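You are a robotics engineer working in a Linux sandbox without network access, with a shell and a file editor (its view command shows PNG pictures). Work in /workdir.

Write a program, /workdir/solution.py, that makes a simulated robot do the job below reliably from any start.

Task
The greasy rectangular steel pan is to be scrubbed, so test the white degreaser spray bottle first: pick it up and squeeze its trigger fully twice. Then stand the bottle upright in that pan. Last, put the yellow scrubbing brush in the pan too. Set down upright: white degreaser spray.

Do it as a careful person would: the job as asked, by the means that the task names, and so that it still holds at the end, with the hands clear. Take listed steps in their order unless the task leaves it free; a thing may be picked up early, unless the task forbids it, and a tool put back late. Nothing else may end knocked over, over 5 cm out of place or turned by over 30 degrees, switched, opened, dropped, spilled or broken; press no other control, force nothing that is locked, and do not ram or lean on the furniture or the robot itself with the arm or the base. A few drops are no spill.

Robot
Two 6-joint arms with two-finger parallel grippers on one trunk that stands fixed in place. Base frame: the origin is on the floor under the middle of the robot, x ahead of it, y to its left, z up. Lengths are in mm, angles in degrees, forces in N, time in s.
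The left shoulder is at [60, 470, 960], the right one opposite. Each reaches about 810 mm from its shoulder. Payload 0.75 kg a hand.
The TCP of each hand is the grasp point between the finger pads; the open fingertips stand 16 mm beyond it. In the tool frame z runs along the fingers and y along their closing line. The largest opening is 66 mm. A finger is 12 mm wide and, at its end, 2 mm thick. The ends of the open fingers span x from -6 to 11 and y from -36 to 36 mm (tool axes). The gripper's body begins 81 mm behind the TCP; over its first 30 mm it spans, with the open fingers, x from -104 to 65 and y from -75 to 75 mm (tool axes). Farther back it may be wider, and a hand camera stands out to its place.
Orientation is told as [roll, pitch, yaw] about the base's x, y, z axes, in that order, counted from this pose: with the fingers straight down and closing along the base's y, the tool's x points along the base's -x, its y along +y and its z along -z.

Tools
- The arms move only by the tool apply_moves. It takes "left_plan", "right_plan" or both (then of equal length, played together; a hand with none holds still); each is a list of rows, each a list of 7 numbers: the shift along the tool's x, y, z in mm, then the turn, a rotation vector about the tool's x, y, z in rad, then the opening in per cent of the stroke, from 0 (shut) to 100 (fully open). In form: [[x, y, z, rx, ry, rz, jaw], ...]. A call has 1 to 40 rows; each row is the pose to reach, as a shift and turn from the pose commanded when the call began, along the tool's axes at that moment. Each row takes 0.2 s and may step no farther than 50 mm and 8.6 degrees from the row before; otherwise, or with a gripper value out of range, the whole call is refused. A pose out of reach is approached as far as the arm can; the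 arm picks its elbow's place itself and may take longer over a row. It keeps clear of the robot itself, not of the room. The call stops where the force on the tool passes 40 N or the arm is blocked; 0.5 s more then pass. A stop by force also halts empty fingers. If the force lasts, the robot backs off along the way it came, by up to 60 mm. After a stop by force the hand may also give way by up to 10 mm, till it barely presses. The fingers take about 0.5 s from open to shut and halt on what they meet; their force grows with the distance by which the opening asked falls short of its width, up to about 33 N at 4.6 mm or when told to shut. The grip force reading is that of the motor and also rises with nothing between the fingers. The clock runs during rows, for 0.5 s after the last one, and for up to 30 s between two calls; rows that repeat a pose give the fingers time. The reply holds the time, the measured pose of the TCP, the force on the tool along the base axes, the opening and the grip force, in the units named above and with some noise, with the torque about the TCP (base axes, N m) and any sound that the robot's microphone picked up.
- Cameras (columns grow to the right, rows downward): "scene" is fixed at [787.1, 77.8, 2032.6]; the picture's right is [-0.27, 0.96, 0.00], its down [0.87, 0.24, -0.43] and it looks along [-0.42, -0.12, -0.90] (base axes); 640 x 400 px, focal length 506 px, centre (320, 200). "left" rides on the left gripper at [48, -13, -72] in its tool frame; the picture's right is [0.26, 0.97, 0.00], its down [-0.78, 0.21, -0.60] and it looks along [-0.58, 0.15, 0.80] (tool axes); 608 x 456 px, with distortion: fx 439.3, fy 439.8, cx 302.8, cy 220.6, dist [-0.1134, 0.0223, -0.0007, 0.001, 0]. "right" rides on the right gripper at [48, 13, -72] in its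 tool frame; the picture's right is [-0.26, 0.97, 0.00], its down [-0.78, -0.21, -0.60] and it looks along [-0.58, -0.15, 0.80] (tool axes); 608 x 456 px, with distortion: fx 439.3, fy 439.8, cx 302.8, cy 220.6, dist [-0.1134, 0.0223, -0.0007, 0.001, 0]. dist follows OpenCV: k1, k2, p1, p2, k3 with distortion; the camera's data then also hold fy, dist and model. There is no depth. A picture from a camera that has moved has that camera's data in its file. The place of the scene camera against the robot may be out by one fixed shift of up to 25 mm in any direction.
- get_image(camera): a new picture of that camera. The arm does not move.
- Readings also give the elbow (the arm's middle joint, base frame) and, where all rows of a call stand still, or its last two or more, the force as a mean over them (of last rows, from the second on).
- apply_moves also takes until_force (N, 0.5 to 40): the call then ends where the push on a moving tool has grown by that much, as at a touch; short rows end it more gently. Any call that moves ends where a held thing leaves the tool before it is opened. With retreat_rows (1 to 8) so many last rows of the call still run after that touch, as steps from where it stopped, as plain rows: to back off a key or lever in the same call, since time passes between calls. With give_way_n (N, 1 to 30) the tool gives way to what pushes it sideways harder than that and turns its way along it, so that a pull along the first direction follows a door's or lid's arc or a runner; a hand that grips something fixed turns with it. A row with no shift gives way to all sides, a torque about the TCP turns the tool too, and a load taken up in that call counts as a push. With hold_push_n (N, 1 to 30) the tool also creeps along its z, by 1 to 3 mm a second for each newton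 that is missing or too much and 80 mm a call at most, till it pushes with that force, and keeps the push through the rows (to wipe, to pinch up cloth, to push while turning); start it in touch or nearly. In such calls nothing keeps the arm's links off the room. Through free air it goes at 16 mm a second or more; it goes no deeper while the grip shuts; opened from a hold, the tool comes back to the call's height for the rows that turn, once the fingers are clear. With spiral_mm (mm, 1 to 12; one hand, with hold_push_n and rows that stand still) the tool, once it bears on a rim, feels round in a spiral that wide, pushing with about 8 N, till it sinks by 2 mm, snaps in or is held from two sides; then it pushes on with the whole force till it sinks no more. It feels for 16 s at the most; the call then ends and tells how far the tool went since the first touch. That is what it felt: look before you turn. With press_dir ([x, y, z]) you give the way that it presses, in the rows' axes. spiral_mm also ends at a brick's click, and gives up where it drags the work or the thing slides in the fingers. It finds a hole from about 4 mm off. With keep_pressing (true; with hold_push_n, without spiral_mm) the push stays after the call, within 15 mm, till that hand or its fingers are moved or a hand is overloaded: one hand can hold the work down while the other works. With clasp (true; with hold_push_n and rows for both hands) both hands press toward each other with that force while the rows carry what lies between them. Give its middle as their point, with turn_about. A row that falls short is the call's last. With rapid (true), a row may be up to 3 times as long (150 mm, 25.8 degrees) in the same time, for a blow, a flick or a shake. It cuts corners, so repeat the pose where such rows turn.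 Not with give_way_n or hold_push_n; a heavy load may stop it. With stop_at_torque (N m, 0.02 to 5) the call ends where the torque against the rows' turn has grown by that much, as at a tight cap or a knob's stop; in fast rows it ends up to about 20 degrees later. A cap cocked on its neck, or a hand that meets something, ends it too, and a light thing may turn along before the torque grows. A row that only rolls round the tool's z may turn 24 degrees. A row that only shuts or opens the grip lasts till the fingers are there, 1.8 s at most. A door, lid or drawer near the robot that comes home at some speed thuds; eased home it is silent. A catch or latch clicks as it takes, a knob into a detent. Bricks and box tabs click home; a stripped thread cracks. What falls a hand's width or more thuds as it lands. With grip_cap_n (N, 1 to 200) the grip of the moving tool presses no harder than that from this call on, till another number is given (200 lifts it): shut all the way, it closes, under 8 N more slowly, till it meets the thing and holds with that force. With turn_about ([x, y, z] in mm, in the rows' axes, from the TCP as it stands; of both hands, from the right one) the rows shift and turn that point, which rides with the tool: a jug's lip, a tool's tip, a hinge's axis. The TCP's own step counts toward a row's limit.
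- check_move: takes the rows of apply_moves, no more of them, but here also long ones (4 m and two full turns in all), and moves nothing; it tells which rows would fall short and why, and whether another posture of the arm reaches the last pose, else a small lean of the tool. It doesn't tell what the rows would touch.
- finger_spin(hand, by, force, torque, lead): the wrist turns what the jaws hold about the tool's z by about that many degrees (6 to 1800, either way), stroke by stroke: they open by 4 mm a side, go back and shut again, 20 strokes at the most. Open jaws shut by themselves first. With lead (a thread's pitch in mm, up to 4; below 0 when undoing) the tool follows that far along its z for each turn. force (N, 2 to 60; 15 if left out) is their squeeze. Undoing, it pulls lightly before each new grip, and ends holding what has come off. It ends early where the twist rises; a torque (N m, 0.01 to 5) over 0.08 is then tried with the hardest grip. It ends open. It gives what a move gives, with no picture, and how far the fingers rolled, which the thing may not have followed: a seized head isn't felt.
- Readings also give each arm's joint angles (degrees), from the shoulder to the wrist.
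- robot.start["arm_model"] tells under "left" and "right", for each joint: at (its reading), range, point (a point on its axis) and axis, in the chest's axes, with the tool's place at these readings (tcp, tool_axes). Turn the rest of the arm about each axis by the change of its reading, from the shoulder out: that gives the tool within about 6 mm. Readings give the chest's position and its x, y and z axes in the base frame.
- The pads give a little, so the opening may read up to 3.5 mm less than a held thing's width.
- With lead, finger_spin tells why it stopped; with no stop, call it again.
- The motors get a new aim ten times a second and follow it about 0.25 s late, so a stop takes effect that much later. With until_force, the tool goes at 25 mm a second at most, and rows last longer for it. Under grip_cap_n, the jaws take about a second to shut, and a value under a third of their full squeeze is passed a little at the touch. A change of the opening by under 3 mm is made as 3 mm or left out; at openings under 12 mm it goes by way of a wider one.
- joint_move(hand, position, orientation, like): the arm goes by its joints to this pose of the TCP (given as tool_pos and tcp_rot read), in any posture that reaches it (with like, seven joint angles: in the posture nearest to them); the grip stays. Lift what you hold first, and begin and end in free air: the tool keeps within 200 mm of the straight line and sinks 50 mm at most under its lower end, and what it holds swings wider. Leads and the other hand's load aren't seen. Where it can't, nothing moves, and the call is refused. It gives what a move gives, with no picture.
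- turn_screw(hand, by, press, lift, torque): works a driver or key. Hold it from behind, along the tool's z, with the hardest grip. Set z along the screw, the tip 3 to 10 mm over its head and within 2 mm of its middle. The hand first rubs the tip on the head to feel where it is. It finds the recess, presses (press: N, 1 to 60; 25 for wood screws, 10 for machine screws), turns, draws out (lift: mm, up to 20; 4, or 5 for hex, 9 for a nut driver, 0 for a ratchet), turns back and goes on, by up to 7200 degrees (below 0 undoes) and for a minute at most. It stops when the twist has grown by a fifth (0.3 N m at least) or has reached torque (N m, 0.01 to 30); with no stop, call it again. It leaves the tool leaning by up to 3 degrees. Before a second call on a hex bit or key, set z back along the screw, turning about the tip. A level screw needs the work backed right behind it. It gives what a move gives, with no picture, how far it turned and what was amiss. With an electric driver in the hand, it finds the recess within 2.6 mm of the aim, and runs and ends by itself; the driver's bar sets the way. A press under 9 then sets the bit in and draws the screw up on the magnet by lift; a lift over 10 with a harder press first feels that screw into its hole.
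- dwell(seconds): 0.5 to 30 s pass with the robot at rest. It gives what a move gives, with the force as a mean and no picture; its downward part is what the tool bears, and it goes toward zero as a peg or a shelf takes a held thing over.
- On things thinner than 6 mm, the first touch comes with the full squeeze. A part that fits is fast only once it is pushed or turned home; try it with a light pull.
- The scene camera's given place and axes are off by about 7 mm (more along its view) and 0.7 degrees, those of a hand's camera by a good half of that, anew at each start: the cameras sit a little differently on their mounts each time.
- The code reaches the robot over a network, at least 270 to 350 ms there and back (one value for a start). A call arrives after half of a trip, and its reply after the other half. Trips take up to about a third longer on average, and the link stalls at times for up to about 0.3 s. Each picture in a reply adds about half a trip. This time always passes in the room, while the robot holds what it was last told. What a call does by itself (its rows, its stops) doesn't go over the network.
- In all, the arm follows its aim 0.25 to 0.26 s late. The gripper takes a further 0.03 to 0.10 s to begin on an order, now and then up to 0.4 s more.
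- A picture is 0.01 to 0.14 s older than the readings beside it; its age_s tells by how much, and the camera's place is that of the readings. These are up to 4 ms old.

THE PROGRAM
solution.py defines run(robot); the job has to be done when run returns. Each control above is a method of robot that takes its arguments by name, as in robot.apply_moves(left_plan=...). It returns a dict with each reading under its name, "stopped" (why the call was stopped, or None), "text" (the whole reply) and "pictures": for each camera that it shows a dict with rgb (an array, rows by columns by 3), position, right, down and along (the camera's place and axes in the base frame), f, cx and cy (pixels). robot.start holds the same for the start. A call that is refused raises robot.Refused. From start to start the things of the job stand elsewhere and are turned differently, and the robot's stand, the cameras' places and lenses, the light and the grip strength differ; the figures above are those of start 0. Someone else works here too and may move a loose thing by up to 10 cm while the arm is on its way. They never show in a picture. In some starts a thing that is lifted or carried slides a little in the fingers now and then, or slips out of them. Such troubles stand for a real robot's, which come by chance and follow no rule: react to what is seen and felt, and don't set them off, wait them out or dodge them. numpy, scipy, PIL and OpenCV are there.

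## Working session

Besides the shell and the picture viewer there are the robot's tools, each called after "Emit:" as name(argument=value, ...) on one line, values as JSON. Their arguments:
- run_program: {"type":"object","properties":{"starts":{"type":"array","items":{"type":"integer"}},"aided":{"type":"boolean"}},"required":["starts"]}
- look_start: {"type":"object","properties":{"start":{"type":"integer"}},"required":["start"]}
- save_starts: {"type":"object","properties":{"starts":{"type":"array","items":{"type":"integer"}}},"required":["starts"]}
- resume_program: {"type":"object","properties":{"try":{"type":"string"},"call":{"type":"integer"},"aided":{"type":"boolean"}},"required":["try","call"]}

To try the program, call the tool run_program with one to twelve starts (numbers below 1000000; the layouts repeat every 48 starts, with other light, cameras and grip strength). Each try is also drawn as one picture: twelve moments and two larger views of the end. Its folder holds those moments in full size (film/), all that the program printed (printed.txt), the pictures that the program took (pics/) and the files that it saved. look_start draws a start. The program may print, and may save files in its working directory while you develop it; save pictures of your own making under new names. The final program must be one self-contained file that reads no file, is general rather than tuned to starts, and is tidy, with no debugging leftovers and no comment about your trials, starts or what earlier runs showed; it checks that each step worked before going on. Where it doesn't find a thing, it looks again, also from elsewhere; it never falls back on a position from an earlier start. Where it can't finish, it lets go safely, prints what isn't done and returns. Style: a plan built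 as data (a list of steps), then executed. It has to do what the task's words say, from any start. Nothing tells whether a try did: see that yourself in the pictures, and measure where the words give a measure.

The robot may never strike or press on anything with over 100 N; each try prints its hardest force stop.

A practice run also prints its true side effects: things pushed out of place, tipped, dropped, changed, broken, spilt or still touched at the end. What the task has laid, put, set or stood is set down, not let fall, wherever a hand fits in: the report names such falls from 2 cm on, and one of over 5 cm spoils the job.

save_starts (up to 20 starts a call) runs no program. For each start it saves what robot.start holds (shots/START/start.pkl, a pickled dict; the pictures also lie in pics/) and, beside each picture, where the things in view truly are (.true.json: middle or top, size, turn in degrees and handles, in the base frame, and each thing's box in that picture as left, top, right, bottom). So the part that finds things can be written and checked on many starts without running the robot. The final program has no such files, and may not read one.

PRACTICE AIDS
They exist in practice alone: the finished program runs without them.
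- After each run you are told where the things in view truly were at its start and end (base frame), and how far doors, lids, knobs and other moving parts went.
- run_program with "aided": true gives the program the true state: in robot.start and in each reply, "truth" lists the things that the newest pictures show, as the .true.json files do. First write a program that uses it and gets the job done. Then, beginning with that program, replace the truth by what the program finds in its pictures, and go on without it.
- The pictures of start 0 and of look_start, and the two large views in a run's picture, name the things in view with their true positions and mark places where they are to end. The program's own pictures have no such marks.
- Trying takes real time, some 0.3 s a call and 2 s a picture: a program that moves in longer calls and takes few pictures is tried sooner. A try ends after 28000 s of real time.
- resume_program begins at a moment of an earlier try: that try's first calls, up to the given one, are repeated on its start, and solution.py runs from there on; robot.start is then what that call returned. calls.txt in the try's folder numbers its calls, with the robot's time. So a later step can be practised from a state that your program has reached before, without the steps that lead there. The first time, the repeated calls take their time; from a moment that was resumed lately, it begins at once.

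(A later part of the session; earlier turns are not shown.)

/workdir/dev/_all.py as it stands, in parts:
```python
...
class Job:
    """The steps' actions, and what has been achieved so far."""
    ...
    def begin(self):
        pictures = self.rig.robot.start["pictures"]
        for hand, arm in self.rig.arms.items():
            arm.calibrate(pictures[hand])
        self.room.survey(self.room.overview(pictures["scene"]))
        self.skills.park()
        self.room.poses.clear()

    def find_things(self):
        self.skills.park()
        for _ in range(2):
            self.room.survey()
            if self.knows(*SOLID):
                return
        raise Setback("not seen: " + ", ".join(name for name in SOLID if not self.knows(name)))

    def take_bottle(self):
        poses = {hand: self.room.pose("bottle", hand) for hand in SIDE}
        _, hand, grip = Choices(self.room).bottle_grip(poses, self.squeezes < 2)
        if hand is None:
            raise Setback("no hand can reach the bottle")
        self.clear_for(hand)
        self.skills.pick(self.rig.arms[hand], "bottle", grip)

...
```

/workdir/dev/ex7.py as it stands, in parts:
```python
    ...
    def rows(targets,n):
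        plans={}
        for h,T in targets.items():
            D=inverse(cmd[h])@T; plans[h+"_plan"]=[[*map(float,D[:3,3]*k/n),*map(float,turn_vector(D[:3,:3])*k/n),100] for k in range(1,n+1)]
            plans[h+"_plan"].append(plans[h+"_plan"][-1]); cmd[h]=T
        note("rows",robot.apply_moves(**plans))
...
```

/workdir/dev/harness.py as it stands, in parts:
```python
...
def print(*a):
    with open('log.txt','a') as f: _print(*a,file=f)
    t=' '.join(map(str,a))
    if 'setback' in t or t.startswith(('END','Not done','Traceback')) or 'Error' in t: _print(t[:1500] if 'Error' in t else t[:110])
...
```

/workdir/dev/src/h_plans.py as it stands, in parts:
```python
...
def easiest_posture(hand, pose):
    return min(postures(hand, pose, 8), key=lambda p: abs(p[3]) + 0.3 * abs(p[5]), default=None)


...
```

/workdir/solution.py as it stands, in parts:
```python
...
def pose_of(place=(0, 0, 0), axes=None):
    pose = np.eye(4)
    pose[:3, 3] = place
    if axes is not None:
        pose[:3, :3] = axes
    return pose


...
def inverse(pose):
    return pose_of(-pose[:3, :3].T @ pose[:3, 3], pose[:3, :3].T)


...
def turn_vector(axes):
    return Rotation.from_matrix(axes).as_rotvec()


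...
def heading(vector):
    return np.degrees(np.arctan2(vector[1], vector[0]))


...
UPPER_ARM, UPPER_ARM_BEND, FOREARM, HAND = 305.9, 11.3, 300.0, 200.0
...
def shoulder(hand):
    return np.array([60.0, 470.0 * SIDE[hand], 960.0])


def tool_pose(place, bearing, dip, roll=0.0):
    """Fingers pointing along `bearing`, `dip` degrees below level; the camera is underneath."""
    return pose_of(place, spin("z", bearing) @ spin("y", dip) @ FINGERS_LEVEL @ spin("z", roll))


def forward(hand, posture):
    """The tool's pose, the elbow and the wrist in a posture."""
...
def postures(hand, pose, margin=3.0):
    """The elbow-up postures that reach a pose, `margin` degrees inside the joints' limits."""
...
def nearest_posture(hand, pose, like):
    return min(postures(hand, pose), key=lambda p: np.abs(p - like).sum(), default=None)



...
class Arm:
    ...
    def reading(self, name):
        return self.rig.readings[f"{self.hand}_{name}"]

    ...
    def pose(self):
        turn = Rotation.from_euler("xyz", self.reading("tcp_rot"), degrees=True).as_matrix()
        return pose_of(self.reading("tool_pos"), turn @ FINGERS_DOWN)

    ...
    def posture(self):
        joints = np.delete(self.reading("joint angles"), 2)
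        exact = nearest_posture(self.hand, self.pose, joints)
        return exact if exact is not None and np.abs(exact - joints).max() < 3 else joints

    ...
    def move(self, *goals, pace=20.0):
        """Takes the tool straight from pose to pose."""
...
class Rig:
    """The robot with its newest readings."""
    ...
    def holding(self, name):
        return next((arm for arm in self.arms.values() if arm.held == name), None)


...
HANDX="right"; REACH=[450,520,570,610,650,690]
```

Emit:
resume_program(try="019_start1", call=19, aided=true)

```text
start 1: the program ran to its end; ended at 106 s after 42 calls; force stops 0; side effects: degreaser is still touched; picture: runs/022_start1/film.png
truly, at the start (base frame, mm): white degreaser spray middle [566.0, -232.0, 1010.0], turned -138.0 degrees; degreaser trigger middle [591.0, -209.0, 1120.0], turned to -0.0 degrees (shut 0.0, open 22.0); gastro pan top [452.0, 109.0, 859.0], turned 137.0 degrees; scrubbing brush middle [336.0, -367.0, 897.0], turned 118.0 degrees; steam pan middle [452.0, 109.0, 905.0], turned 137.0 degrees; sponge middle [700.0, 505.0, 871.0]
truly, at the end (base frame, mm): white degreaser spray middle [673.0, -179.0, 1200.0], turned -173.0 degrees; degreaser trigger middle [702.0, -181.0, 1311.0], turned to -0.0 degrees (shut 0.0, open 22.0); gastro pan top [452.0, 109.0, 859.0], turned 137.0 degrees; scrubbing brush middle [336.0, -367.0, 897.0], turned 118.0 degrees; steam pan middle [452.0, 109.0, 905.0], turned 137.0 degrees; dish soap pump middle [881.0, -250.0, 1074.0], slid to -0.0 (shut 0.0, open 20.0); stock pot lid middle [848.0, 40.0, 1069.0], turned 0.0 degrees; sanitiser pump middle [881.0, -410.0, 1074.0], slid to -0.0 (shut 0.0, open 20.0); dish soap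 bottle middle [900.0, -250.0, 947.0], turned -90.0 degrees; carrot end middle [723.0, -125.0, 863.0], turned -10.0 degrees; carrot end middle [763.0, -140.0, 863.0], turned -90.0 degrees; carrot end middle [788.0, -180.0, 863.0], turned -50.0 degrees; stock pot middle [848.0, 40.0, 951.0], turned 0.0 degrees
truly, parts that move: degreaser trigger turns from 0 (shut) to 22 (open) degrees: -0 at the start, -0 to -0 on the way, -0 at the end; utensil drawer slides from 0 (shut) to 400 (open) mm: 0 at the start, 0 to 0 on the way, 0 at the end; sanitiser pump slides from 0 (shut) to 20 (open) mm: -0 at the start, -0 to -0 on the way, -0 at the end; dish soap pump slides from 0 (shut) to 20 (open) mm: -0 at the start, -0 to -0 on the way, -0 at the end
450 [ 26. -20. 120.   1. -17.  -1.] F0 3.2 -4(9.3) 14(9.7) 35(9.6) 55(9.3) 73(9.3)
520 [ 25.  -4. 105.  -0. -17.   0.] F0 2.0 -4(7.8) 7(10.6) 27(10.6) 46(11.1) 66(10.8)
570 [ 26.   3.  95.   2. -16.  -2.] F0 2.3 -3(6.5) 6(10.2) 22(11.4) 43(11.1) 63(11.1)
610 [ 25.  11.  84.  -2. -12.   2.] F0 1.9 0(5.9) 9(9.6) 20(12.1) 41(11.8) 61(11.9)
650 [ 26.  19.  73.   3. -10.  -3.] F0 2.2 -0(5.4) 9(7.0) 20(10.6) 38(12.4) 56(12.8)
690 [25. 26. 58. -2. -4.  2.] F0 0.7 4(4.5) 17(6.4) 32(7.5) 54(7.1) 78(6.3)
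```

```bash
cd /workdir/dev; cat > ex12.py <<'EOF'
np.set_printoptions(suppress=True,precision=1,linewidth=200)
def torques(A):
    q=A.posture; P=forward(A.hand,q)[0]; F=np.array(A.reading('wrist_force'))/1000; T=np.array(A.reading('torque')); out=[]
    for e in np.eye(6):
        Q=forward(A.hand,q+np.degrees(1e-4)*e)[0]; out.append((F@(Q-P)[:3,3]+T@turn_vector(Q[:3,:3]@P[:3,:3].T))/1e-4)
    return np.array(out)
def run(robot):
    rig=Rig(robot); A=rig.arms[HANDX]; cmd=[A.posture]
    def jog(ds,de,n=2,jaw=0):
        q0=cmd[0]; P0=forward(HANDX,q0)[0]; rows=[]
        for k in range(1,n+1):
            q=q0+np.array([0,ds,de,0,0,0])*k/n; P=forward(HANDX,q)[0]; w=forward(HANDX,q)[2]
            P=pose_of(w+HAND*P0[:3,2],P0[:3,:3]); D=inverse(P0)@P; rows.append([*D[:3,3].tolist(),0,0,0,jaw])
        cmd[0]=nearest_posture(HANDX,P,q0)
        r=robot.apply_moves(**{HANDX+"_plan":rows}); rig.readings.update(r)
        print(f"{ds:4.1f} {de:4.1f}",A.pose[:3,3],"q",A.posture[1:3],"defl",(cmd[0]-A.posture)[1:3],"tau",torques(A)[1:3],f"|F| {np.linalg.norm(A.reading('wrist_force')):.0f}","STOP" if r['stopped'] else "")
        if r['stopped']: cmd[0]=A.posture
    print(torques(A))
    for a in JOGS: jog(*a)
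EOF
cat src/[a-f]*.py ex12.py > ../solution.py; echo 'HANDX="left"; JOGS=[(0,-4)]*5+[(1,0)]*2+[(-1.5,0)]*8+[(1.5,0)]*6' >> ../solution.py
```

```text
(no output)
```

Emit:
resume_program(try="020_start2", call=16, aided=true)

```text
start 2: the program ran to its end; ended at 60 s after 21 calls; force stops 1, the hardest at 40 N; side effects: degreaser is still touched; picture: runs/023_start2/film.png
truly, at the start (base frame, mm): white degreaser spray middle [427.0, -38.0, 1010.0], turned -140.0 degrees; degreaser trigger middle [453.0, -16.0, 1120.0], turned to -0.0 degrees (shut 0.0, open 22.0); gastro pan top [404.0, 328.0, 859.0], turned -16.0 degrees; scrubbing brush middle [320.0, -192.0, 897.0], turned 176.0 degrees; steam pan middle [404.0, 328.0, 905.0], turned -16.0 degrees; baked-on ramekin middle [549.0, -450.0, 878.0], turned -90.0 degrees
truly, at the end (base frame, mm): white degreaser spray middle [445.0, -81.0, 1015.0], turned -141.0 degrees; degreaser trigger middle [483.0, -79.0, 1124.0], turned to -0.0 degrees (shut 0.0, open 22.0); gastro pan top [404.0, 328.0, 859.0], turned -16.0 degrees; scrubbing brush middle [320.0, -192.0, 897.0], turned 176.0 degrees; steam pan middle [404.0, 328.0, 905.0], turned -16.0 degrees; carrot end middle [654.0, 75.0, 863.0], turned -10.0 degrees; carrot end middle [694.0, 60.0, 863.0], turned -90.0 degrees; steel scourer middle [709.0, -250.0, 872.0], turned -90.0 degrees; carrot end middle [719.0, 20.0, 863.0], turned -50.0 degrees; utensil drawer middle [469.0, -155.0, 704.0], slid to 0.0 (shut 0.0, open 400.0); baked-on ramekin middle [549.0, -450.0, 878.0], turned -90.0 degrees; scouring pad middle [669.0, -390.0, 860.0], turned -90.0 degrees
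truly, parts that move: degreaser trigger turns from 0 (shut) to 22 (open) degrees: -0 at the start, -0 to -0 on the way, -0 at the end; utensil drawer slides from 0 (shut) to 400 (open) mm: 0 at the start, 0 to 0 on the way, 0 at the end
[-1.6 -2.6  1.1  0.7 -1.8 -0. ]
 0.0 -4.0 [ 425.6  -53.3 1076.4] q [29.6 88.1] defl [-0.8 -0.8] tau [0.8 4.2] |F| 20 
 0.0 -4.0 [ 429.6  -62.  1093.6] q [29.8 84. ] defl [-1.  -0.7] tau [0.9 4.5] |F| 22 
 0.0 -4.0 [ 433.   -69.1 1112.7] q [29.8 80.1] defl [-1.  -0.8] tau [1.4 4.6] |F| 22 
 0.0 -4.0 [ 435.5  -74.9 1131.9] q [29.9 76.2] defl [-1.  -0.9] tau [1.9 5. ] |F| 23 
 0.0 -4.0 [ 437.8  -79.5 1153.2] q [29.9 72. ] defl [-1.  -0.7] tau [1.1 4.6] |F| 24 
 1.0  0.0 [ 438.9  -82.7 1144.5] q [30.8 71.9] defl [-0.9 -0.6] tau [0.7 3.6] |F| 19 
 1.0  0.0 [ 440.5  -85.1 1134.6] q [31.9 71.8] defl [-1.1 -0.5] tau [0.2 4. ] |F| 23 
-1.5  0.0 [ 441.1  -84.6 1133. ] q [31.9 71.7] defl [-2.6 -0.4] tau [6.3 4.9] |F| 12 
-1.5  0.0 [ 441.2  -85.3 1129.4] q [31.9 71.7] defl [-4.1 -0.4] tau [11.1  6. ] |F| 17 
-1.5  0.0 [ 441.   -85.7 1125.8] q [31.8 71.7] defl [-5.5 -0.4] tau [15.4  6.4] |F| 30 
-1.5  0.0 [ 441.   -85.9 1122.6] q [31.8 71.7] defl [-6.9 -0.4] tau [19.5  7.9] |F| 38 
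-1.5  0.0 [ 441.3  -85.8 1115.6] q [31.9 71.8] defl [-8.5 -0.4] tau [6.5 2. ] |F| 15 
-1.5  0.0 [ 441.4  -85.7 1111.3] q [31.9 71.8] defl [-10.   -0.4] tau [10.9  3. ] |F| 28 
-1.5  0.0 [ 441.2  -85.3 1106.7] q [31.8 71.9] defl [-11.4  -0.6] tau [15.1  4.4] |F| 37 
-1.5  0.0 [ 441.2  -84.9 1103.6] q [31.7 72.1] defl [-12.9  -0.7] tau [1.1 0.3] |F| 2 STOP
 1.5  0.0 [ 442.3  -88.9 1089.2] q [33.2 72.1] defl [ 0. -0.] tau [0.3 0.2] |F| 1 
 1.5  0.0 [ 443.8  -92.  1074.5] q [34.7 72.2] defl [ 0.  -0.1] tau [-0.3  1.5] |F| 10 
 1.5  0.0 [ 444.4  -93.1 1074.7] q [35.2 72.1] defl [ 1.  -0.1] tau [-3.1  0.6] |F| 15 
 1.5  0.0 [ 445.3  -95.1 1074.8] q [36.  71.8] defl [1.8 0.3] tau [-5.9 -1.9] |F| 13 
 1.5  0.0 [ 446.2  -96.5 1074.9] q [36.6 71.5] defl [2.6 0.6] tau [-9.4 -4.1] |F| 17 
 1.5  0.0 [ 447.   -97.7 1075.1] q [37.2 71.2] defl [3.5 0.9] tau [-12.7  -5.9] |F| 22
```

```bash
cd /workdir/dev; cat > ex13.py <<'EOF'
np.set_printoptions(suppress=True,precision=1,linewidth=200)
def torques(A):
    q=A.posture; P=forward(A.hand,q)[0]; F=np.array(A.reading('wrist_force'))/1000; T=np.array(A.reading('torque')); out=[]
    for e in np.eye(6):
        Q=forward(A.hand,q+np.degrees(1e-4)*e)[0]; out.append((F@(Q-P)[:3,3]+T@turn_vector(Q[:3,:3]@P[:3,:3].T))/1e-4)
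    return np.array(out)
def run(robot):
    job=Job(robot); job.begin(); job.find_things(); job.take_bottle(); rig=job.rig; A=rig.holding("bottle"); H=A.hand
    def raw(d,n):
        v=A.pose[:3,:3].T@np.array(d,float)
        r=robot.apply_moves(**{H+"_plan":[[*(v*k/n).tolist(),0,0,0,0] for k in range(1,n+1)]}); rig.readings.update(r); return r
    u=np.array([np.cos(.2),np.sin(.2),0])
    for R in (450,520,560,600,640,680):
        try: A.move(tool_pose(shoulder(H)+u*R+(0,0,160),heading(u),-8),pace=12)
        except Setback as e: print(str(e)[:60]); break
        raw((0,0,-12),2); down=torques(A)[1]; q0=A.posture[1]; out=[]; ok=False
        for k in range(6):
            r=raw((0,0,20),2); out.append(f"{A.posture[1]-q0:.1f}({torques(A)[1]:.1f})"+("STOP" if r['stopped'] else ""))
            if r['stopped']: break
            if A.posture[1]-q0<-1.2: ok=True; break
        print(R,f"q {q0:.0f} down {down:.1f}",*out[-3:])
        if not ok: break
EOF
cat src/*.py ex13.py > ../solution.py
```

```text
(no output)
```

Emit:
run_program(starts=[3,51,99,147,195,243], aided=true)

```text
start 3: the program ran to its end; ended at 34 s after 18 calls; force stops 0; side effects: degreaser is still touched; picture: runs/024_start3/film.png
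truly, at the start (base frame, mm): white degreaser spray middle [414.0, -267.0, 1010.0], turned -175.0 degrees; degreaser trigger middle [448.0, -264.0, 1120.0], turned to -0.0 degrees (shut 0.0, open 22.0); gastro pan top [382.0, 81.0, 859.0], turned 98.0 degrees; scrubbing brush middle [301.0, -257.0, 897.0], turned 91.0 degrees; steam pan middle [382.0, 81.0, 905.0], turned 98.0 degrees; sponge middle [700.0, 505.0, 871.0]; carrot end middle [596.0, -125.0, 863.0], turned -10.0 degrees
truly, at the end (base frame, mm): white degreaser spray middle [410.0, -267.0, 1060.0], turned -174.0 degrees; degreaser trigger middle [445.0, -262.0, 1169.0], turned to -0.0 degrees (shut 0.0, open 22.0); gastro pan top [382.0, 81.0, 859.0], turned 98.0 degrees; scrubbing brush middle [301.0, -257.0, 897.0], turned 91.0 degrees; steam pan middle [382.0, 81.0, 905.0], turned 98.0 degrees; carrot end middle [596.0, -125.0, 863.0], turned -10.0 degrees; carrot end middle [636.0, -140.0, 863.0], turned -90.0 degrees; carrot end middle [661.0, -180.0, 863.0], turned -50.0 degrees; steel scourer middle [651.0, -450.0, 872.0], turned -90.0 degrees; utensil drawer middle [469.0, -355.0, 704.0], slid to 0.0 (shut 0.0, open 400.0); stock pot lid middle [721.0, 40.0, 1069.0], turned 0.0 degrees
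truly, parts that move: degreaser trigger turns from 0 (shut) to 22 (open) degrees: -0 at the start, -0 to -0 on the way, -0 at the end; utensil drawer slides from 0 (shut) to 400 (open) mm: 0 at the start, 0 to 0 on the way, 0 at the end
a pose is out of the right arm's reach

start 51: the program ran to its end; ended at 35 s after 18 calls; force stops 0; side effects: degreaser is still touched; picture: runs/024_start51/film.png
truly, at the start (base frame, mm): white degreaser spray middle [414.0, -267.0, 1010.0], turned -175.0 degrees; degreaser trigger middle [448.0, -264.0, 1120.0], turned to -0.0 degrees (shut 0.0, open 22.0); gastro pan top [382.0, 81.0, 859.0], turned 98.0 degrees; scrubbing brush middle [301.0, -257.0, 897.0], turned 91.0 degrees; steam pan middle [382.0, 81.0, 905.0], turned 98.0 degrees; sponge middle [700.0, 505.0, 871.0]; steel scourer middle [651.0, -450.0, 872.0], turned -90.0 degrees; carrot end middle [596.0, -125.0, 863.0], turned -10.0 degrees; baked-on ramekin middle [491.0, -650.0, 878.0], turned -90.0 degrees; carrot end middle [636.0, -140.0, 863.0], turned -90.0 degrees; carrot end middle [661.0, -180.0, 863.0], turned -50.0 degrees
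truly, at the end (base frame, mm): white degreaser spray middle [409.0, -269.0, 1011.0], turned -175.0 degrees; degreaser trigger middle [443.0, -266.0, 1121.0], turned to -0.0 degrees (shut 0.0, open 22.0); gastro pan top [382.0, 81.0, 859.0], turned 98.0 degrees; scrubbing brush middle [301.0, -257.0, 897.0], turned 91.0 degrees; steam pan middle [382.0, 81.0, 905.0], turned 98.0 degrees; carrot end middle [596.0, -125.0, 863.0], turned -10.0 degrees; carrot end middle [636.0, -140.0, 863.0], turned -90.0 degrees; carrot end middle [661.0, -180.0, 863.0], turned -50.0 degrees; steel scourer middle [651.0, -450.0, 872.0], turned -90.0 degrees; utensil drawer middle [469.0, -355.0, 704.0], slid to 0.0 (shut 0.0, open 400.0); stock pot lid middle [721.0, 40.0, 1069.0], turned 0.0 degrees
truly, parts that move: degreaser trigger turns from 0 (shut) to 22 (open) degrees: -0 at the start, -0 to -0 on the way, -0 at the end; utensil drawer slides from 0 (shut) to 400 (open) mm: 0 at the start, 0 to 0 on the way, 0 at the end
a pose is out of the right arm's reach

start 99: the program ran to its end; ended at 36 s after 19 calls; force stops 0; side effects: degreaser is still touched; picture: runs/024_start99/film.png
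truly, at the start (base frame, mm): white degreaser spray middle [414.0, -267.0, 1010.0], turned -175.0 degrees; degreaser trigger middle [448.0, -264.0, 1120.0], turned to -0.0 degrees (shut 0.0, open 22.0); gastro pan top [382.0, 81.0, 859.0], turned 98.0 degrees; scrubbing brush middle [301.0, -257.0, 897.0], turned 91.0 degrees; steam pan middle [382.0, 81.0, 905.0], turned 98.0 degrees; carrot end middle [596.0, -125.0, 863.0], turned -10.0 degrees
truly, at the end (base frame, mm): white degreaser spray middle [411.0, -267.0, 1059.0], turned -174.0 degrees; degreaser trigger middle [446.0, -262.0, 1168.0], turned to -0.0 degrees (shut 0.0, open 22.0); gastro pan top [382.0, 81.0, 859.0], turned 98.0 degrees; scrubbing brush middle [301.0, -257.0, 897.0], turned 91.0 degrees; steam pan middle [382.0, 81.0, 905.0], turned 98.0 degrees; carrot end middle [596.0, -125.0, 863.0], turned -10.0 degrees; carrot end middle [636.0, -140.0, 863.0], turned -90.0 degrees; carrot end middle [661.0, -180.0, 863.0], turned -50.0 degrees; steel scourer middle [651.0, -450.0, 872.0], turned -90.0 degrees; utensil drawer middle [469.0, -355.0, 704.0], slid to 0.0 (shut 0.0, open 400.0); stock pot lid middle [721.0, 40.0, 1069.0], turned 0.0 degrees
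truly, parts that move: degreaser trigger turns from 0 (shut) to 22 (open) degrees: -0 at the start, -0 to -0 on the way, -0 at the end; utensil drawer slides from 0 (shut) to 400 (open) mm: 0 at the start, 0 to 0 on the way, 0 at the end
a pose is out of the right arm's reach

start 147: the program ran to its end; ended at 34 s after 17 calls; force stops 0; side effects: degreaser is still touched; picture: runs/024_start147/film.png
truly, at the start (base frame, mm): white degreaser spray middle [414.0, -267.0, 1010.0], turned -175.0 degrees; degreaser trigger middle [448.0, -264.0, 1120.0], turned to -0.0 degrees (shut 0.0, open 22.0); gastro pan top [382.0, 81.0, 859.0], turned 98.0 degrees; scrubbing brush middle [301.0, -257.0, 897.0], turned 91.0 degrees; steam pan middle [382.0, 81.0, 905.0], turned 98.0 degrees; baked-on ramekin middle [491.0, -650.0, 878.0], turned -90.0 degrees
truly, at the end (base frame, mm): white degreaser spray middle [407.0, -271.0, 1012.0], turned -174.0 degrees; degreaser trigger middle [441.0, -266.0, 1121.0], turned to -0.0 degrees (shut 0.0, open 22.0); gastro pan top [382.0, 81.0, 859.0], turned 98.0 degrees; scrubbing brush middle [301.0, -257.0, 897.0], turned 91.0 degrees; steam pan middle [382.0, 81.0, 905.0], turned 98.0 degrees; carrot end middle [596.0, -125.0, 863.0], turned -10.0 degrees; carrot end middle [636.0, -140.0, 863.0], turned -90.0 degrees; carrot end middle [661.0, -180.0, 863.0], turned -50.0 degrees; steel scourer middle [651.0, -450.0, 872.0], turned -90.0 degrees; utensil drawer middle [469.0, -355.0, 704.0], slid to 0.0 (shut 0.0, open 400.0); stock pot lid middle [721.0, 40.0, 1069.0], turned 0.0 degrees
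truly, parts that move: degreaser trigger turns from 0 (shut) to 22 (open) degrees: -0 at the start, -0 to -0 on the way, -0 at the end; utensil drawer slides from 0 (shut) to 400 (open) mm: 0 at the start, 0 to 0 on the way, 0 at the end
a pose is out of the right arm's reach

start 195: the program ran to its end; ended at 38 s after 19 calls; force stops 0; side effects: degreaser is still touched; picture: runs/024_start195/film.png
truly, at the start (base frame, mm): white degreaser spray middle [414.0, -267.0, 1010.0], turned -175.0 degrees; degreaser trigger middle [448.0, -264.0, 1120.0], turned to -0.0 degrees (shut 0.0, open 22.0); gastro pan top [382.0, 81.0, 859.0], turned 98.0 degrees; scrubbing brush middle [301.0, -257.0, 897.0], turned 91.0 degrees; steam pan middle [382.0, 81.0, 905.0], turned 98.0 degrees; sponge middle [700.0, 505.0, 871.0]; carrot end middle [596.0, -125.0, 863.0], turned -10.0 degrees
truly, at the end (base frame, mm): white degreaser spray middle [411.0, -267.0, 1060.0], turned -174.0 degrees; degreaser trigger middle [446.0, -262.0, 1169.0], turned to -0.0 degrees (shut 0.0, open 22.0); gastro pan top [382.0, 81.0, 859.0], turned 98.0 degrees; scrubbing brush middle [301.0, -257.0, 897.0], turned 91.0 degrees; steam pan middle [382.0, 81.0, 905.0], turned 98.0 degrees; carrot end middle [596.0, -125.0, 863.0], turned -10.0 degrees; carrot end middle [636.0, -140.0, 863.0], turned -90.0 degrees; carrot end middle [661.0, -180.0, 863.0], turned -50.0 degrees; steel scourer middle [651.0, -450.0, 872.0], turned -90.0 degrees; utensil drawer middle [469.0, -355.0, 704.0], slid to 0.0 (shut 0.0, open 400.0); stock pot lid middle [721.0, 40.0, 1069.0], turned 0.0 degrees
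truly, parts that move: degreaser trigger turns from 0 (shut) to 22 (open) degrees: -0 at the start, -0 to -0 on the way, -0 at the end; utensil drawer slides from 0 (shut) to 400 (open) mm: 0 at the start, 0 to 0 on the way, 0 at the end
a pose is out of the right arm's reach

start 243: the program ran to its end; ended at 36 s after 18 calls; force stops 0; side effects: degreaser is still touched; picture: runs/024_start243/film.png
truly, at the start (base frame, mm): white degreaser spray middle [414.0, -267.0, 1010.0], turned -175.0 degrees; degreaser trigger middle [448.0, -264.0, 1120.0], turned to -0.0 degrees (shut 0.0, open 22.0); gastro pan top [382.0, 81.0, 859.0], turned 98.0 degrees; scrubbing brush middle [301.0, -257.0, 897.0], turned 91.0 degrees; steam pan middle [382.0, 81.0, 905.0], turned 98.0 degrees; carrot end middle [596.0, -125.0, 863.0], turned -10.0 degrees
truly, at the end (base frame, mm): white degreaser spray middle [411.0, -266.0, 1059.0], turned -174.0 degrees; degreaser trigger middle [446.0, -262.0, 1168.0], turned to -0.0 degrees (shut 0.0, open 22.0); gastro pan top [382.0, 81.0, 859.0], turned 98.0 degrees; scrubbing brush middle [301.0, -257.0, 897.0], turned 91.0 degrees; steam pan middle [382.0, 81.0, 905.0], turned 98.0 degrees; carrot end middle [596.0, -125.0, 863.0], turned -10.0 degrees; carrot end middle [636.0, -140.0, 863.0], turned -90.0 degrees; carrot end middle [661.0, -180.0, 863.0], turned -50.0 degrees; steel scourer middle [651.0, -450.0, 872.0], turned -90.0 degrees; utensil drawer middle [469.0, -355.0, 704.0], slid to 0.0 (shut 0.0, open 400.0); stock pot lid middle [721.0, 40.0, 1069.0], turned 0.0 degrees
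truly, parts that move: degreaser trigger turns from 0 (shut) to 22 (open) degrees: -0 at the start, -0 to -0 on the way, -0 at the end; utensil drawer slides from 0 (shut) to 400 (open) mm: 0 at the start, 0 to 0 on the way, 0 at the end
a pose is out of the right arm's reach
```

```bash
cd /workdir/runs; tail -n 5 024_start147/calls.txt 024_start51/calls.txt; ls 024_start147/film; cd ../dev; rm -f h.png; python - <<'EOF'
import cv2,glob,numpy as np
fs=sorted(glob.glob('/workdir/runs/024_start147/film/*'))[-4:]
ims=[cv2.imread(f) for f in fs]; print([(f[-20:],i.shape) for f,i in zip(fs,ims)])
ims=[cv2.resize(i,(640,400)) for i in ims]
cv2.imwrite('h.png',np.vstack([np.hstack(ims[:2]),np.hstack(ims[2:])]))
EOF
```

```text
==> 024_start147/calls.txt <==
13 26.2 s apply_moves
14 26.6 s get_image
15 28.1 s apply_moves
16 29.8 s apply_moves
17 33.3 s apply_moves

==> 024_start51/calls.txt <==
14 27.2 s get_image
15 29.1 s apply_moves
16 30.4 s apply_moves
17 32.1 s apply_moves
18 35.1 s apply_moves
00_0s.png
01_5s.png
02_5s.png
03_11s.png
04_11s.png
05_11s.png
06_18s.png
07_18s.png
08_26s.png
09_33s.png
10_33s.png
11_34s.png
[('t147/film/08_26s.png', (400, 640, 3)), ('t147/film/09_33s.png', (400, 640, 3)), ('t147/film/10_33s.png', (400, 640, 3)), ('t147/film/11_34s.png', (400, 640, 3))]
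```

View /workdir/dev/h.png

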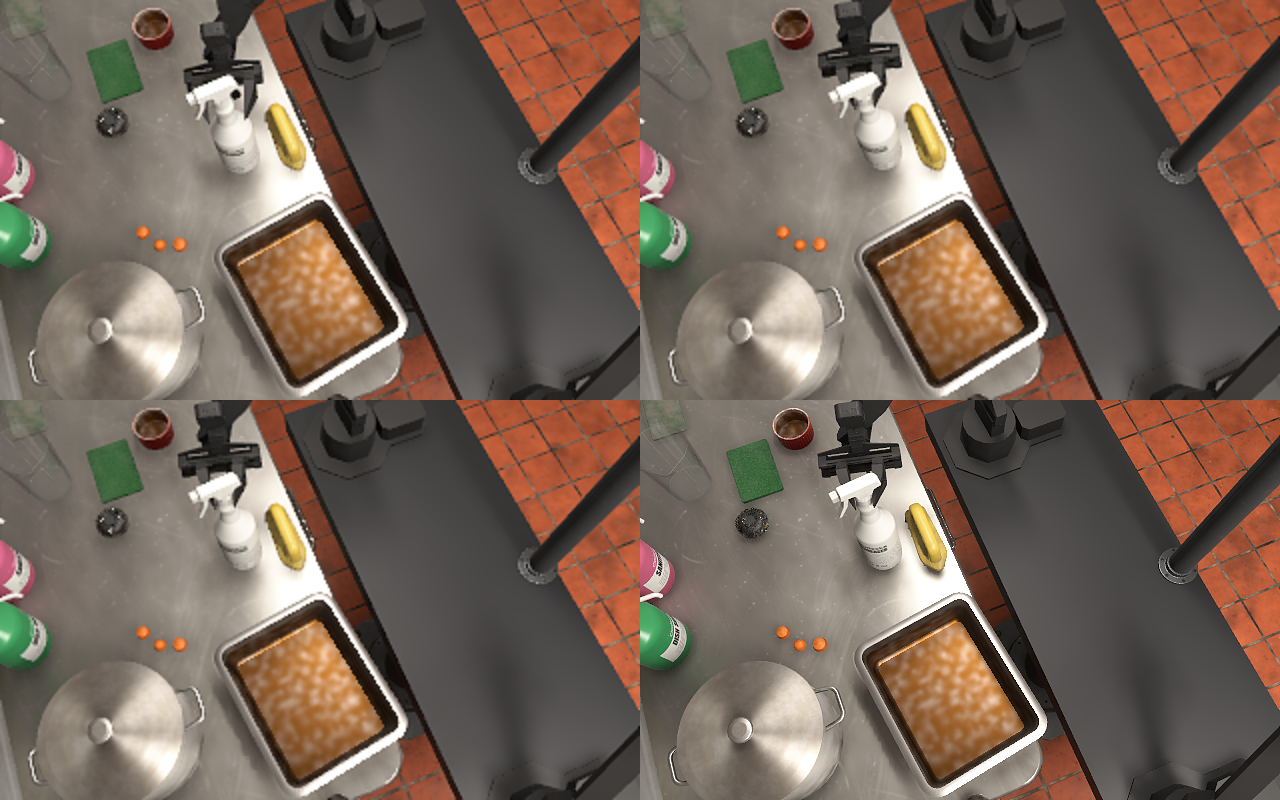

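```bash
cd /workdir/dev; python - <<'EOF'
s=open('src/h_plans.py').read()
s=s.replace('''    return min(postures(hand, pose, 8), key=lambda p: abs(p[3]) + 0.3 * abs(p[5]), default=None)''','''    """The posture with the least roll; fingers that point upward keep the wrist bent upward."""
    return min(postures(hand, pose, 8), default=None,
               key=lambda p: abs(p[3]) + 0.3 * abs(p[5]) + (100 if p[4] > 0 and pose[2, 2] > 0 else 0))''')
open('src/h_plans.py','w').write(s)
EOF
cat src/*.py ex13.py > ../solution.py; grep -E "picked|carried|touch|SHUT|over pan" ../runs/019_start1/log.txt | cut -c1-200; grep -E "picked|touch" ../runs/019_start{0,2,3,5,7}/log.txt | cut -c12-190
```

```text
   [19 t37] picked right bottle open 32.1 grip [  5.3   1.8 217. ] bias [ -5.3 -11.8   0.5] true [ 561.2 -235.3  911. ] yaw 42 tilt 0
   [22 t49] carried to [330.9 -99.8 910.2] yaw 59 err 1.3 open 30.7 q [ 37.  -2. 126. -51. -59.  39.]
   [40 t86] SHUT 51.0 true [ 325.9 -100.7  897. ] yaw 62 tilt 1 trigger 21.3
   [50 t125] SHUT 50.5 true [325.9 -99.7 895. ] yaw 62 tilt 1 trigger 21.8
   [60 t176] carried to [480.3  14.4 990.1] yaw 20 err 2.6 open 30.5 q [ 53.  20.  80.  37. -23. -39.]
   [61 t176] over pan sc 0.72 seen 0.56 bias [ -6.3 -15.7   0.5] believed [-82.8  47.4 134.6] true [476.   14.6 983. ] yaw 22 tilt 2 inpan [-81.9  52.7 128. ]
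   [70 t193] carried to [475.3  13.1 982.7] yaw 20 err 9.6 open 30.5 q [ 53.  19.  80.  36. -22. -38.]
   [71 t193] over pan sc 0.67 seen 0.55 bias [ -6.7 -15.8   0.5] believed [-80.4  51.4 127.2] true [475.   14.6 977. ] yaw 22 tilt 1 inpan [-81.2  53.4 122. ]
   [83 t216] touch 9.4 xy [ 0.1 -1.1] open 29.5 true [471.    9.6 859. ] yaw 22 tilt 3 inpan [-81.7  59.8   4. ]
   [103 t258] picked right brush open 22.0 grip [-4.2 -0.4 70.7] bias [ -3.  -16.7  -1.6] true [ 335. -368.  979.] yaw 118 tilt 3
   [105 t266] carried to [ 339.3 -124.6  914. ] yaw 150 err 1.6 open 22.0 q [ 57.  18.  82. -15.  81.  90.]
   [114 t280] touch -0.3 xy [ 2.4 -0.5] open 21.8 true [ 339. -122.  855.] yaw 148 tilt 0
   [133 t318] picked left brush open 23.0 grip [-3.3 -0.5 69.5] bias [ -1.3 -11.5   1. ] true [ 342. -130.  987.] yaw 149 tilt 16
   [137 t340] carried to [476.9 145.1 990.9] yaw 152 err 1.7 open 23.0 q [ 42.   9.  87. -17.  45.  22.]
   [138 t340] over pan sc 0.90 seen 0.40 bias [ -1.3 -11.5   1. ] believed [  9.8 -39.3 134.8] true [472. 143. 992.] yaw 154 tilt 0 inpan [  8.6 -38.5 137. ]
   [151 t365] touch -2.4 xy [ 0.7 -1.1] open 23.0 true [472. 142. 859.] yaw 154 tilt 0 inpan [  7.9 -37.8   4. ]
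_start0/log.txt:   [19 t35] picked right bottle open 32.2 grip [  2.4   2.6 212.1] bias [-21.1   7.9  -6.4] true [ 587.7 -335.4  902. ] yaw -59 tilt 1
_start0/log.txt:   [70 t175] touch 0.3 xy [-0.4 -1. ] open 32.2 true [524.6  79.1 859. ] yaw -10 tilt 1 inpan [-83.5  45.3   4. ]
_start0/log.txt:   [90 t217] picked right brush open 23.2 grip [-1.2  2.1 74.7] bias [-26.9   0.6  -3.2] true [ 425. -193.  985.] yaw 1 tilt 1
_start0/log.txt:   [111 t259] touch 0.3 xy [1.6 1.1] open 23.2 true [407.  38. 859.] yaw 78 tilt 3 inpan [37.  13.7  4. ]
_start2/log.txt:   [64 t150] touch 4.4 xy [-1.1 -0.6] open 31.9 true [472.3 259.8 858. ] yaw 29 tilt 5 inpan [ 84.5 -46.7   3. ]
_start2/log.txt:   [83 t191] picked right brush open 21.8 grip [-6.9  0.8 68.4] bias [-17.5   9.6  -0.5] true [ 320. -192.  984.] yaw 175 tilt 1
_start2/log.txt:   [95 t215] touch 0.6 xy [0.2 2.1] open 21.6 true [322.  31. 855.] yaw -89 tilt 2
_start2/log.txt:   [114 t253] picked left brush open 21.8 grip [-2.4  0.6 70.5] bias [-17.8  -7.9  -2.7] true [322.  32. 982.] yaw -89 tilt 1
_start2/log.txt:   [131 t293] touch 0.3 xy [ 2.2 -0.2] open 21.9 true [383. 356. 859.] yaw 12 tilt 0 inpan [-27.9  21.1   4. ]
_start3/log.txt:   [20 t36] picked right bottle open 31.9 grip [  1.8   4.4 216.3] bias [-32.5  11.1 -10.3] true [ 404.5 -267.7  903. ] yaw 6 tilt 1
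_start3/log.txt:   [68 t155] touch 10.9 xy [-2.7  0.6] open 29.7 true [423.5 148.  858. ] yaw -0 tilt 3 inpan [ 60.6 -50.4   3. ]
_start3/log.txt:   [87 t194] picked right brush open 20.9 grip [-3.5 -0.8 67.8] bias [-21.6  -0.1  -3.2] true [ 303. -258.  987.] yaw 91 tilt 3
_start3/log.txt:   [105 t230] touch -5.1 xy [1.6 2.3] open 20.7 true [353.  43. 859.] yaw 110 tilt 1 inpan [-33.6  34.    4. ]
_start5/log.txt:   [71 t167] touch 0.2 xy [-0.   0.9] open 32.0 true [556.2 376.  859. ] yaw 27 tilt 2 inpan [-87.8 -50.6   4. ]
_start5/log.txt:   [91 t209] picked left brush open 23.0 grip [-6.5  0.3 69.3] bias [22.1 20.4  0.9] true [ 373. -184.  985.] yaw -59 tilt 23
_start5/log.txt:   [107 t244] touch -2.9 xy [ 1.9 -1.7] open 22.7 true [492. 264. 859.] yaw -8 tilt 0 inpan [-0.1 44.1  4. ]
_start7/log.txt:   [19 t37] picked right bottle open 31.9 grip [ -1.1  -4.6 218.3] bias [-20.5   7.3   4. ] true [ 567.9 -137.6  912. ] yaw 156 tilt 1
_start7/log.txt:   [76 t187] touch -1.6 xy [-0.8 -0.6] open 31.9 true [327.1 114.9 859. ] yaw 161 tilt 1 inpan [-69.3  40.3   4. ]
_start7/log.txt:   [96 t228] picked right brush open 21.7 grip [-6.7  2.2 66.8] bias [-15.2  16.2   1.3] true [ 338. -122.  985.] yaw 110 tilt 1
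_start7/log.txt:   [110 t260] touch -5.1 xy [1.4 0.2] open 21.7 true [353. -98. 855.] yaw -30 tilt 1
_start7/log.txt:   [132 t305] picked left brush open 22.0 grip [-3.8  0.3 68.1] bias [-14.6  17.7  -0.1] true [366. -92. 983.] yaw -29 tilt 16
_start7/log.txt:   [151 t353] touch 1.7 xy [ 2.4 -1.3] open 21.7 true [415. 218. 859.] yaw -78 tilt 0 inpan [ 38.3 -42.1   4. ]
```

Emit:
run_program(starts=[3,99,195,243,291,339], aided=true)

```text
start 3: the program ran to its end; ended at 36 s after 19 calls; force stops 0; side effects: degreaser is still touched; picture: runs/025_start3/film.png
truly, at the start (base frame, mm): white degreaser spray middle [414.0, -267.0, 1010.0], turned -175.0 degrees; degreaser trigger middle [448.0, -264.0, 1120.0], turned to -0.0 degrees (shut 0.0, open 22.0); gastro pan top [382.0, 81.0, 859.0], turned 98.0 degrees; scrubbing brush middle [301.0, -257.0, 897.0], turned 91.0 degrees; steam pan middle [382.0, 81.0, 905.0], turned 98.0 degrees; sponge middle [700.0, 505.0, 871.0]; carrot end middle [596.0, -125.0, 863.0], turned -10.0 degrees
truly, at the end (base frame, mm): white degreaser spray middle [409.0, -268.0, 1023.0], turned -174.0 degrees; degreaser trigger middle [445.0, -264.0, 1132.0], turned to -0.0 degrees (shut 0.0, open 22.0); gastro pan top [382.0, 81.0, 859.0], turned 98.0 degrees; scrubbing brush middle [301.0, -257.0, 897.0], turned 91.0 degrees; steam pan middle [382.0, 81.0, 905.0], turned 98.0 degrees; carrot end middle [596.0, -125.0, 863.0], turned -10.0 degrees; carrot end middle [636.0, -140.0, 863.0], turned -90.0 degrees; carrot end middle [661.0, -180.0, 863.0], turned -50.0 degrees; steel scourer middle [651.0, -450.0, 872.0], turned -90.0 degrees; utensil drawer middle [469.0, -355.0, 704.0],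 slid to 0.0 (shut 0.0, open 400.0); stock pot lid middle [721.0, 40.0, 1069.0], turned 0.0 degrees
truly, parts that move: degreaser trigger turns from 0 (shut) to 22 (open) degrees: -0 at the start, -0 to -0 on the way, -0 at the end; utensil drawer slides from 0 (shut) to 400 (open) mm: 0 at the start, 0 to 0 on the way, 0 at the end
a pose is out of the right arm's reach

start 99: the program ran to its end; ended at 35 s after 18 calls; force stops 0; side effects: degreaser is still touched; picture: runs/025_start99/film.png
truly, at the start (base frame, mm): white degreaser spray middle [414.0, -267.0, 1010.0], turned -175.0 degrees; degreaser trigger middle [448.0, -264.0, 1120.0], turned to -0.0 degrees (shut 0.0, open 22.0); gastro pan top [382.0, 81.0, 859.0], turned 98.0 degrees; scrubbing brush middle [301.0, -257.0, 897.0], turned 91.0 degrees; steam pan middle [382.0, 81.0, 905.0], turned 98.0 degrees; carrot end middle [596.0, -125.0, 863.0], turned -10.0 degrees
truly, at the end (base frame, mm): white degreaser spray middle [410.0, -268.0, 1055.0], turned -173.0 degrees; degreaser trigger middle [445.0, -266.0, 1164.0], turned to -0.0 degrees (shut 0.0, open 22.0); gastro pan top [382.0, 81.0, 859.0], turned 98.0 degrees; scrubbing brush middle [301.0, -257.0, 897.0], turned 91.0 degrees; steam pan middle [382.0, 81.0, 905.0], turned 98.0 degrees; carrot end middle [596.0, -125.0, 863.0], turned -10.0 degrees; carrot end middle [636.0, -140.0, 863.0], turned -90.0 degrees; carrot end middle [661.0, -180.0, 863.0], turned -50.0 degrees; steel scourer middle [651.0, -450.0, 872.0], turned -90.0 degrees; utensil drawer middle [469.0, -355.0, 704.0], slid to 0.0 (shut 0.0, open 400.0); stock pot lid middle [721.0, 40.0, 1069.0], turned 0.0 degrees
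truly, parts that move: degreaser trigger turns from 0 (shut) to 22 (open) degrees: -0 at the start, -0 to -0 on the way, -0 at the end; utensil drawer slides from 0 (shut) to 400 (open) mm: 0 at the start, 0 to 0 on the way, 0 at the end
a pose is out of the right arm's reach

start 195: the program ran to its end; ended at 38 s after 19 calls; force stops 0; side effects: degreaser is still touched; picture: runs/025_start195/film.png
truly, at the start (base frame, mm): white degreaser spray middle [414.0, -267.0, 1010.0], turned -175.0 degrees; degreaser trigger middle [448.0, -264.0, 1120.0], turned to -0.0 degrees (shut 0.0, open 22.0); gastro pan top [382.0, 81.0, 859.0], turned 98.0 degrees; scrubbing brush middle [301.0, -257.0, 897.0], turned 91.0 degrees; steam pan middle [382.0, 81.0, 905.0], turned 98.0 degrees; sponge middle [700.0, 505.0, 871.0]; carrot end middle [596.0, -125.0, 863.0], turned -10.0 degrees
truly, at the end (base frame, mm): white degreaser spray middle [411.0, -267.0, 1059.0], turned -174.0 degrees; degreaser trigger middle [446.0, -262.0, 1168.0], turned to -0.0 degrees (shut 0.0, open 22.0); gastro pan top [382.0, 81.0, 859.0], turned 98.0 degrees; scrubbing brush middle [301.0, -257.0, 897.0], turned 91.0 degrees; steam pan middle [382.0, 81.0, 905.0], turned 98.0 degrees; carrot end middle [596.0, -125.0, 863.0], turned -10.0 degrees; carrot end middle [636.0, -140.0, 863.0], turned -90.0 degrees; carrot end middle [661.0, -180.0, 863.0], turned -50.0 degrees; steel scourer middle [651.0, -450.0, 872.0], turned -90.0 degrees; utensil drawer middle [469.0, -355.0, 704.0], slid to 0.0 (shut 0.0, open 400.0); stock pot lid middle [721.0, 40.0, 1069.0], turned 0.0 degrees
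truly, parts that move: degreaser trigger turns from 0 (shut) to 22 (open) degrees: -0 at the start, -0 to -0 on the way, -0 at the end; utensil drawer slides from 0 (shut) to 400 (open) mm: 0 at the start, 0 to 0 on the way, 0 at the end
a pose is out of the right arm's reach

start 243: the program ran to its end; ended at 36 s after 18 calls; force stops 0; side effects: degreaser is still touched; picture: runs/025_start243/film.png
truly, at the start (base frame, mm): white degreaser spray middle [414.0, -267.0, 1010.0], turned -175.0 degrees; degreaser trigger middle [448.0, -264.0, 1120.0], turned to -0.0 degrees (shut 0.0, open 22.0); gastro pan top [382.0, 81.0, 859.0], turned 98.0 degrees; scrubbing brush middle [301.0, -257.0, 897.0], turned 91.0 degrees; steam pan middle [382.0, 81.0, 905.0], turned 98.0 degrees; carrot end middle [596.0, -125.0, 863.0], turned -10.0 degrees
truly, at the end (base frame, mm): white degreaser spray middle [411.0, -266.0, 1059.0], turned -173.0 degrees; degreaser trigger middle [447.0, -262.0, 1168.0], turned to -0.0 degrees (shut 0.0, open 22.0); gastro pan top [382.0, 81.0, 859.0], turned 98.0 degrees; scrubbing brush middle [301.0, -257.0, 897.0], turned 91.0 degrees; steam pan middle [382.0, 81.0, 905.0], turned 98.0 degrees; carrot end middle [596.0, -125.0, 863.0], turned -10.0 degrees; carrot end middle [636.0, -140.0, 863.0], turned -90.0 degrees; carrot end middle [661.0, -180.0, 863.0], turned -50.0 degrees; steel scourer middle [651.0, -450.0, 872.0], turned -90.0 degrees; utensil drawer middle [469.0, -355.0, 704.0], slid to 0.0 (shut 0.0, open 400.0); stock pot lid middle [721.0, 40.0, 1069.0], turned 0.0 degrees
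truly, parts that move: degreaser trigger turns from 0 (shut) to 22 (open) degrees: -0 at the start, -0 to -0 on the way, -0 at the end; utensil drawer slides from 0 (shut) to 400 (open) mm: 0 at the start, 0 to 0 on the way, 0 at the end
a pose is out of the right arm's reach

start 291: the program ran to its end; ended at 36 s after 18 calls; force stops 0; side effects: degreaser is still touched; picture: runs/025_start291/film.png
truly, at the start (base frame, mm): white degreaser spray middle [414.0, -267.0, 1010.0], turned -175.0 degrees; degreaser trigger middle [448.0, -264.0, 1120.0], turned to -0.0 degrees (shut 0.0, open 22.0); gastro pan top [382.0, 81.0, 859.0], turned 98.0 degrees; scrubbing brush middle [301.0, -257.0, 897.0], turned 91.0 degrees; steam pan middle [382.0, 81.0, 905.0], turned 98.0 degrees; carrot end middle [596.0, -125.0, 863.0], turned -10.0 degrees
truly, at the end (base frame, mm): white degreaser spray middle [411.0, -266.0, 1060.0], turned -174.0 degrees; degreaser trigger middle [444.0, -262.0, 1169.0], turned to -0.0 degrees (shut 0.0, open 22.0); gastro pan top [382.0, 81.0, 859.0], turned 98.0 degrees; scrubbing brush middle [301.0, -257.0, 897.0], turned 91.0 degrees; steam pan middle [382.0, 81.0, 905.0], turned 98.0 degrees; carrot end middle [596.0, -125.0, 863.0], turned -10.0 degrees; carrot end middle [636.0, -140.0, 863.0], turned -90.0 degrees; carrot end middle [661.0, -180.0, 863.0], turned -50.0 degrees; steel scourer middle [651.0, -450.0, 872.0], turned -90.0 degrees; utensil drawer middle [469.0, -355.0, 704.0], slid to 0.0 (shut 0.0, open 400.0); stock pot lid middle [721.0, 40.0, 1069.0], turned 0.0 degrees
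truly, parts that move: degreaser trigger turns from 0 (shut) to 22 (open) degrees: -0 at the start, -0 to -0 on the way, -0 at the end; utensil drawer slides from 0 (shut) to 400 (open) mm: 0 at the start, 0 to 0 on the way, 0 at the end
a pose is out of the right arm's reach

start 339: the program ran to its end; ended at 36 s after 18 calls; force stops 0; side effects: degreaser is still touched; picture: runs/025_start339/film.png
truly, at the start (base frame, mm): white degreaser spray middle [414.0, -267.0, 1010.0], turned -175.0 degrees; degreaser trigger middle [448.0, -264.0, 1120.0], turned to -0.0 degrees (shut 0.0, open 22.0); gastro pan top [382.0, 81.0, 859.0], turned 98.0 degrees; scrubbing brush middle [301.0, -257.0, 897.0], turned 91.0 degrees; steam pan middle [382.0, 81.0, 905.0], turned 98.0 degrees
truly, at the end (base frame, mm): white degreaser spray middle [410.0, -266.0, 1059.0], turned -174.0 degrees; degreaser trigger middle [445.0, -261.0, 1168.0], turned to -0.0 degrees (shut 0.0, open 22.0); gastro pan top [382.0, 81.0, 859.0], turned 98.0 degrees; scrubbing brush middle [301.0, -257.0, 897.0], turned 91.0 degrees; steam pan middle [382.0, 81.0, 905.0], turned 98.0 degrees; carrot end middle [596.0, -125.0, 863.0], turned -10.0 degrees; carrot end middle [636.0, -140.0, 863.0], turned -90.0 degrees; carrot end middle [661.0, -180.0, 863.0], turned -50.0 degrees; steel scourer middle [651.0, -450.0, 872.0], turned -90.0 degrees; utensil drawer middle [469.0, -355.0, 704.0], slid to 0.0 (shut 0.0, open 400.0); stock pot lid middle [721.0, 40.0, 1069.0], turned 0.0 degrees
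truly, parts that move: degreaser trigger turns from 0 (shut) to 22 (open) degrees: -0 at the start, -0 to -0 on the way, -0 at the end; utensil drawer slides from 0 (shut) to 400 (open) mm: 0 at the start, 0 to 0 on the way, 0 at the end
a pose is out of the right arm's reach
```

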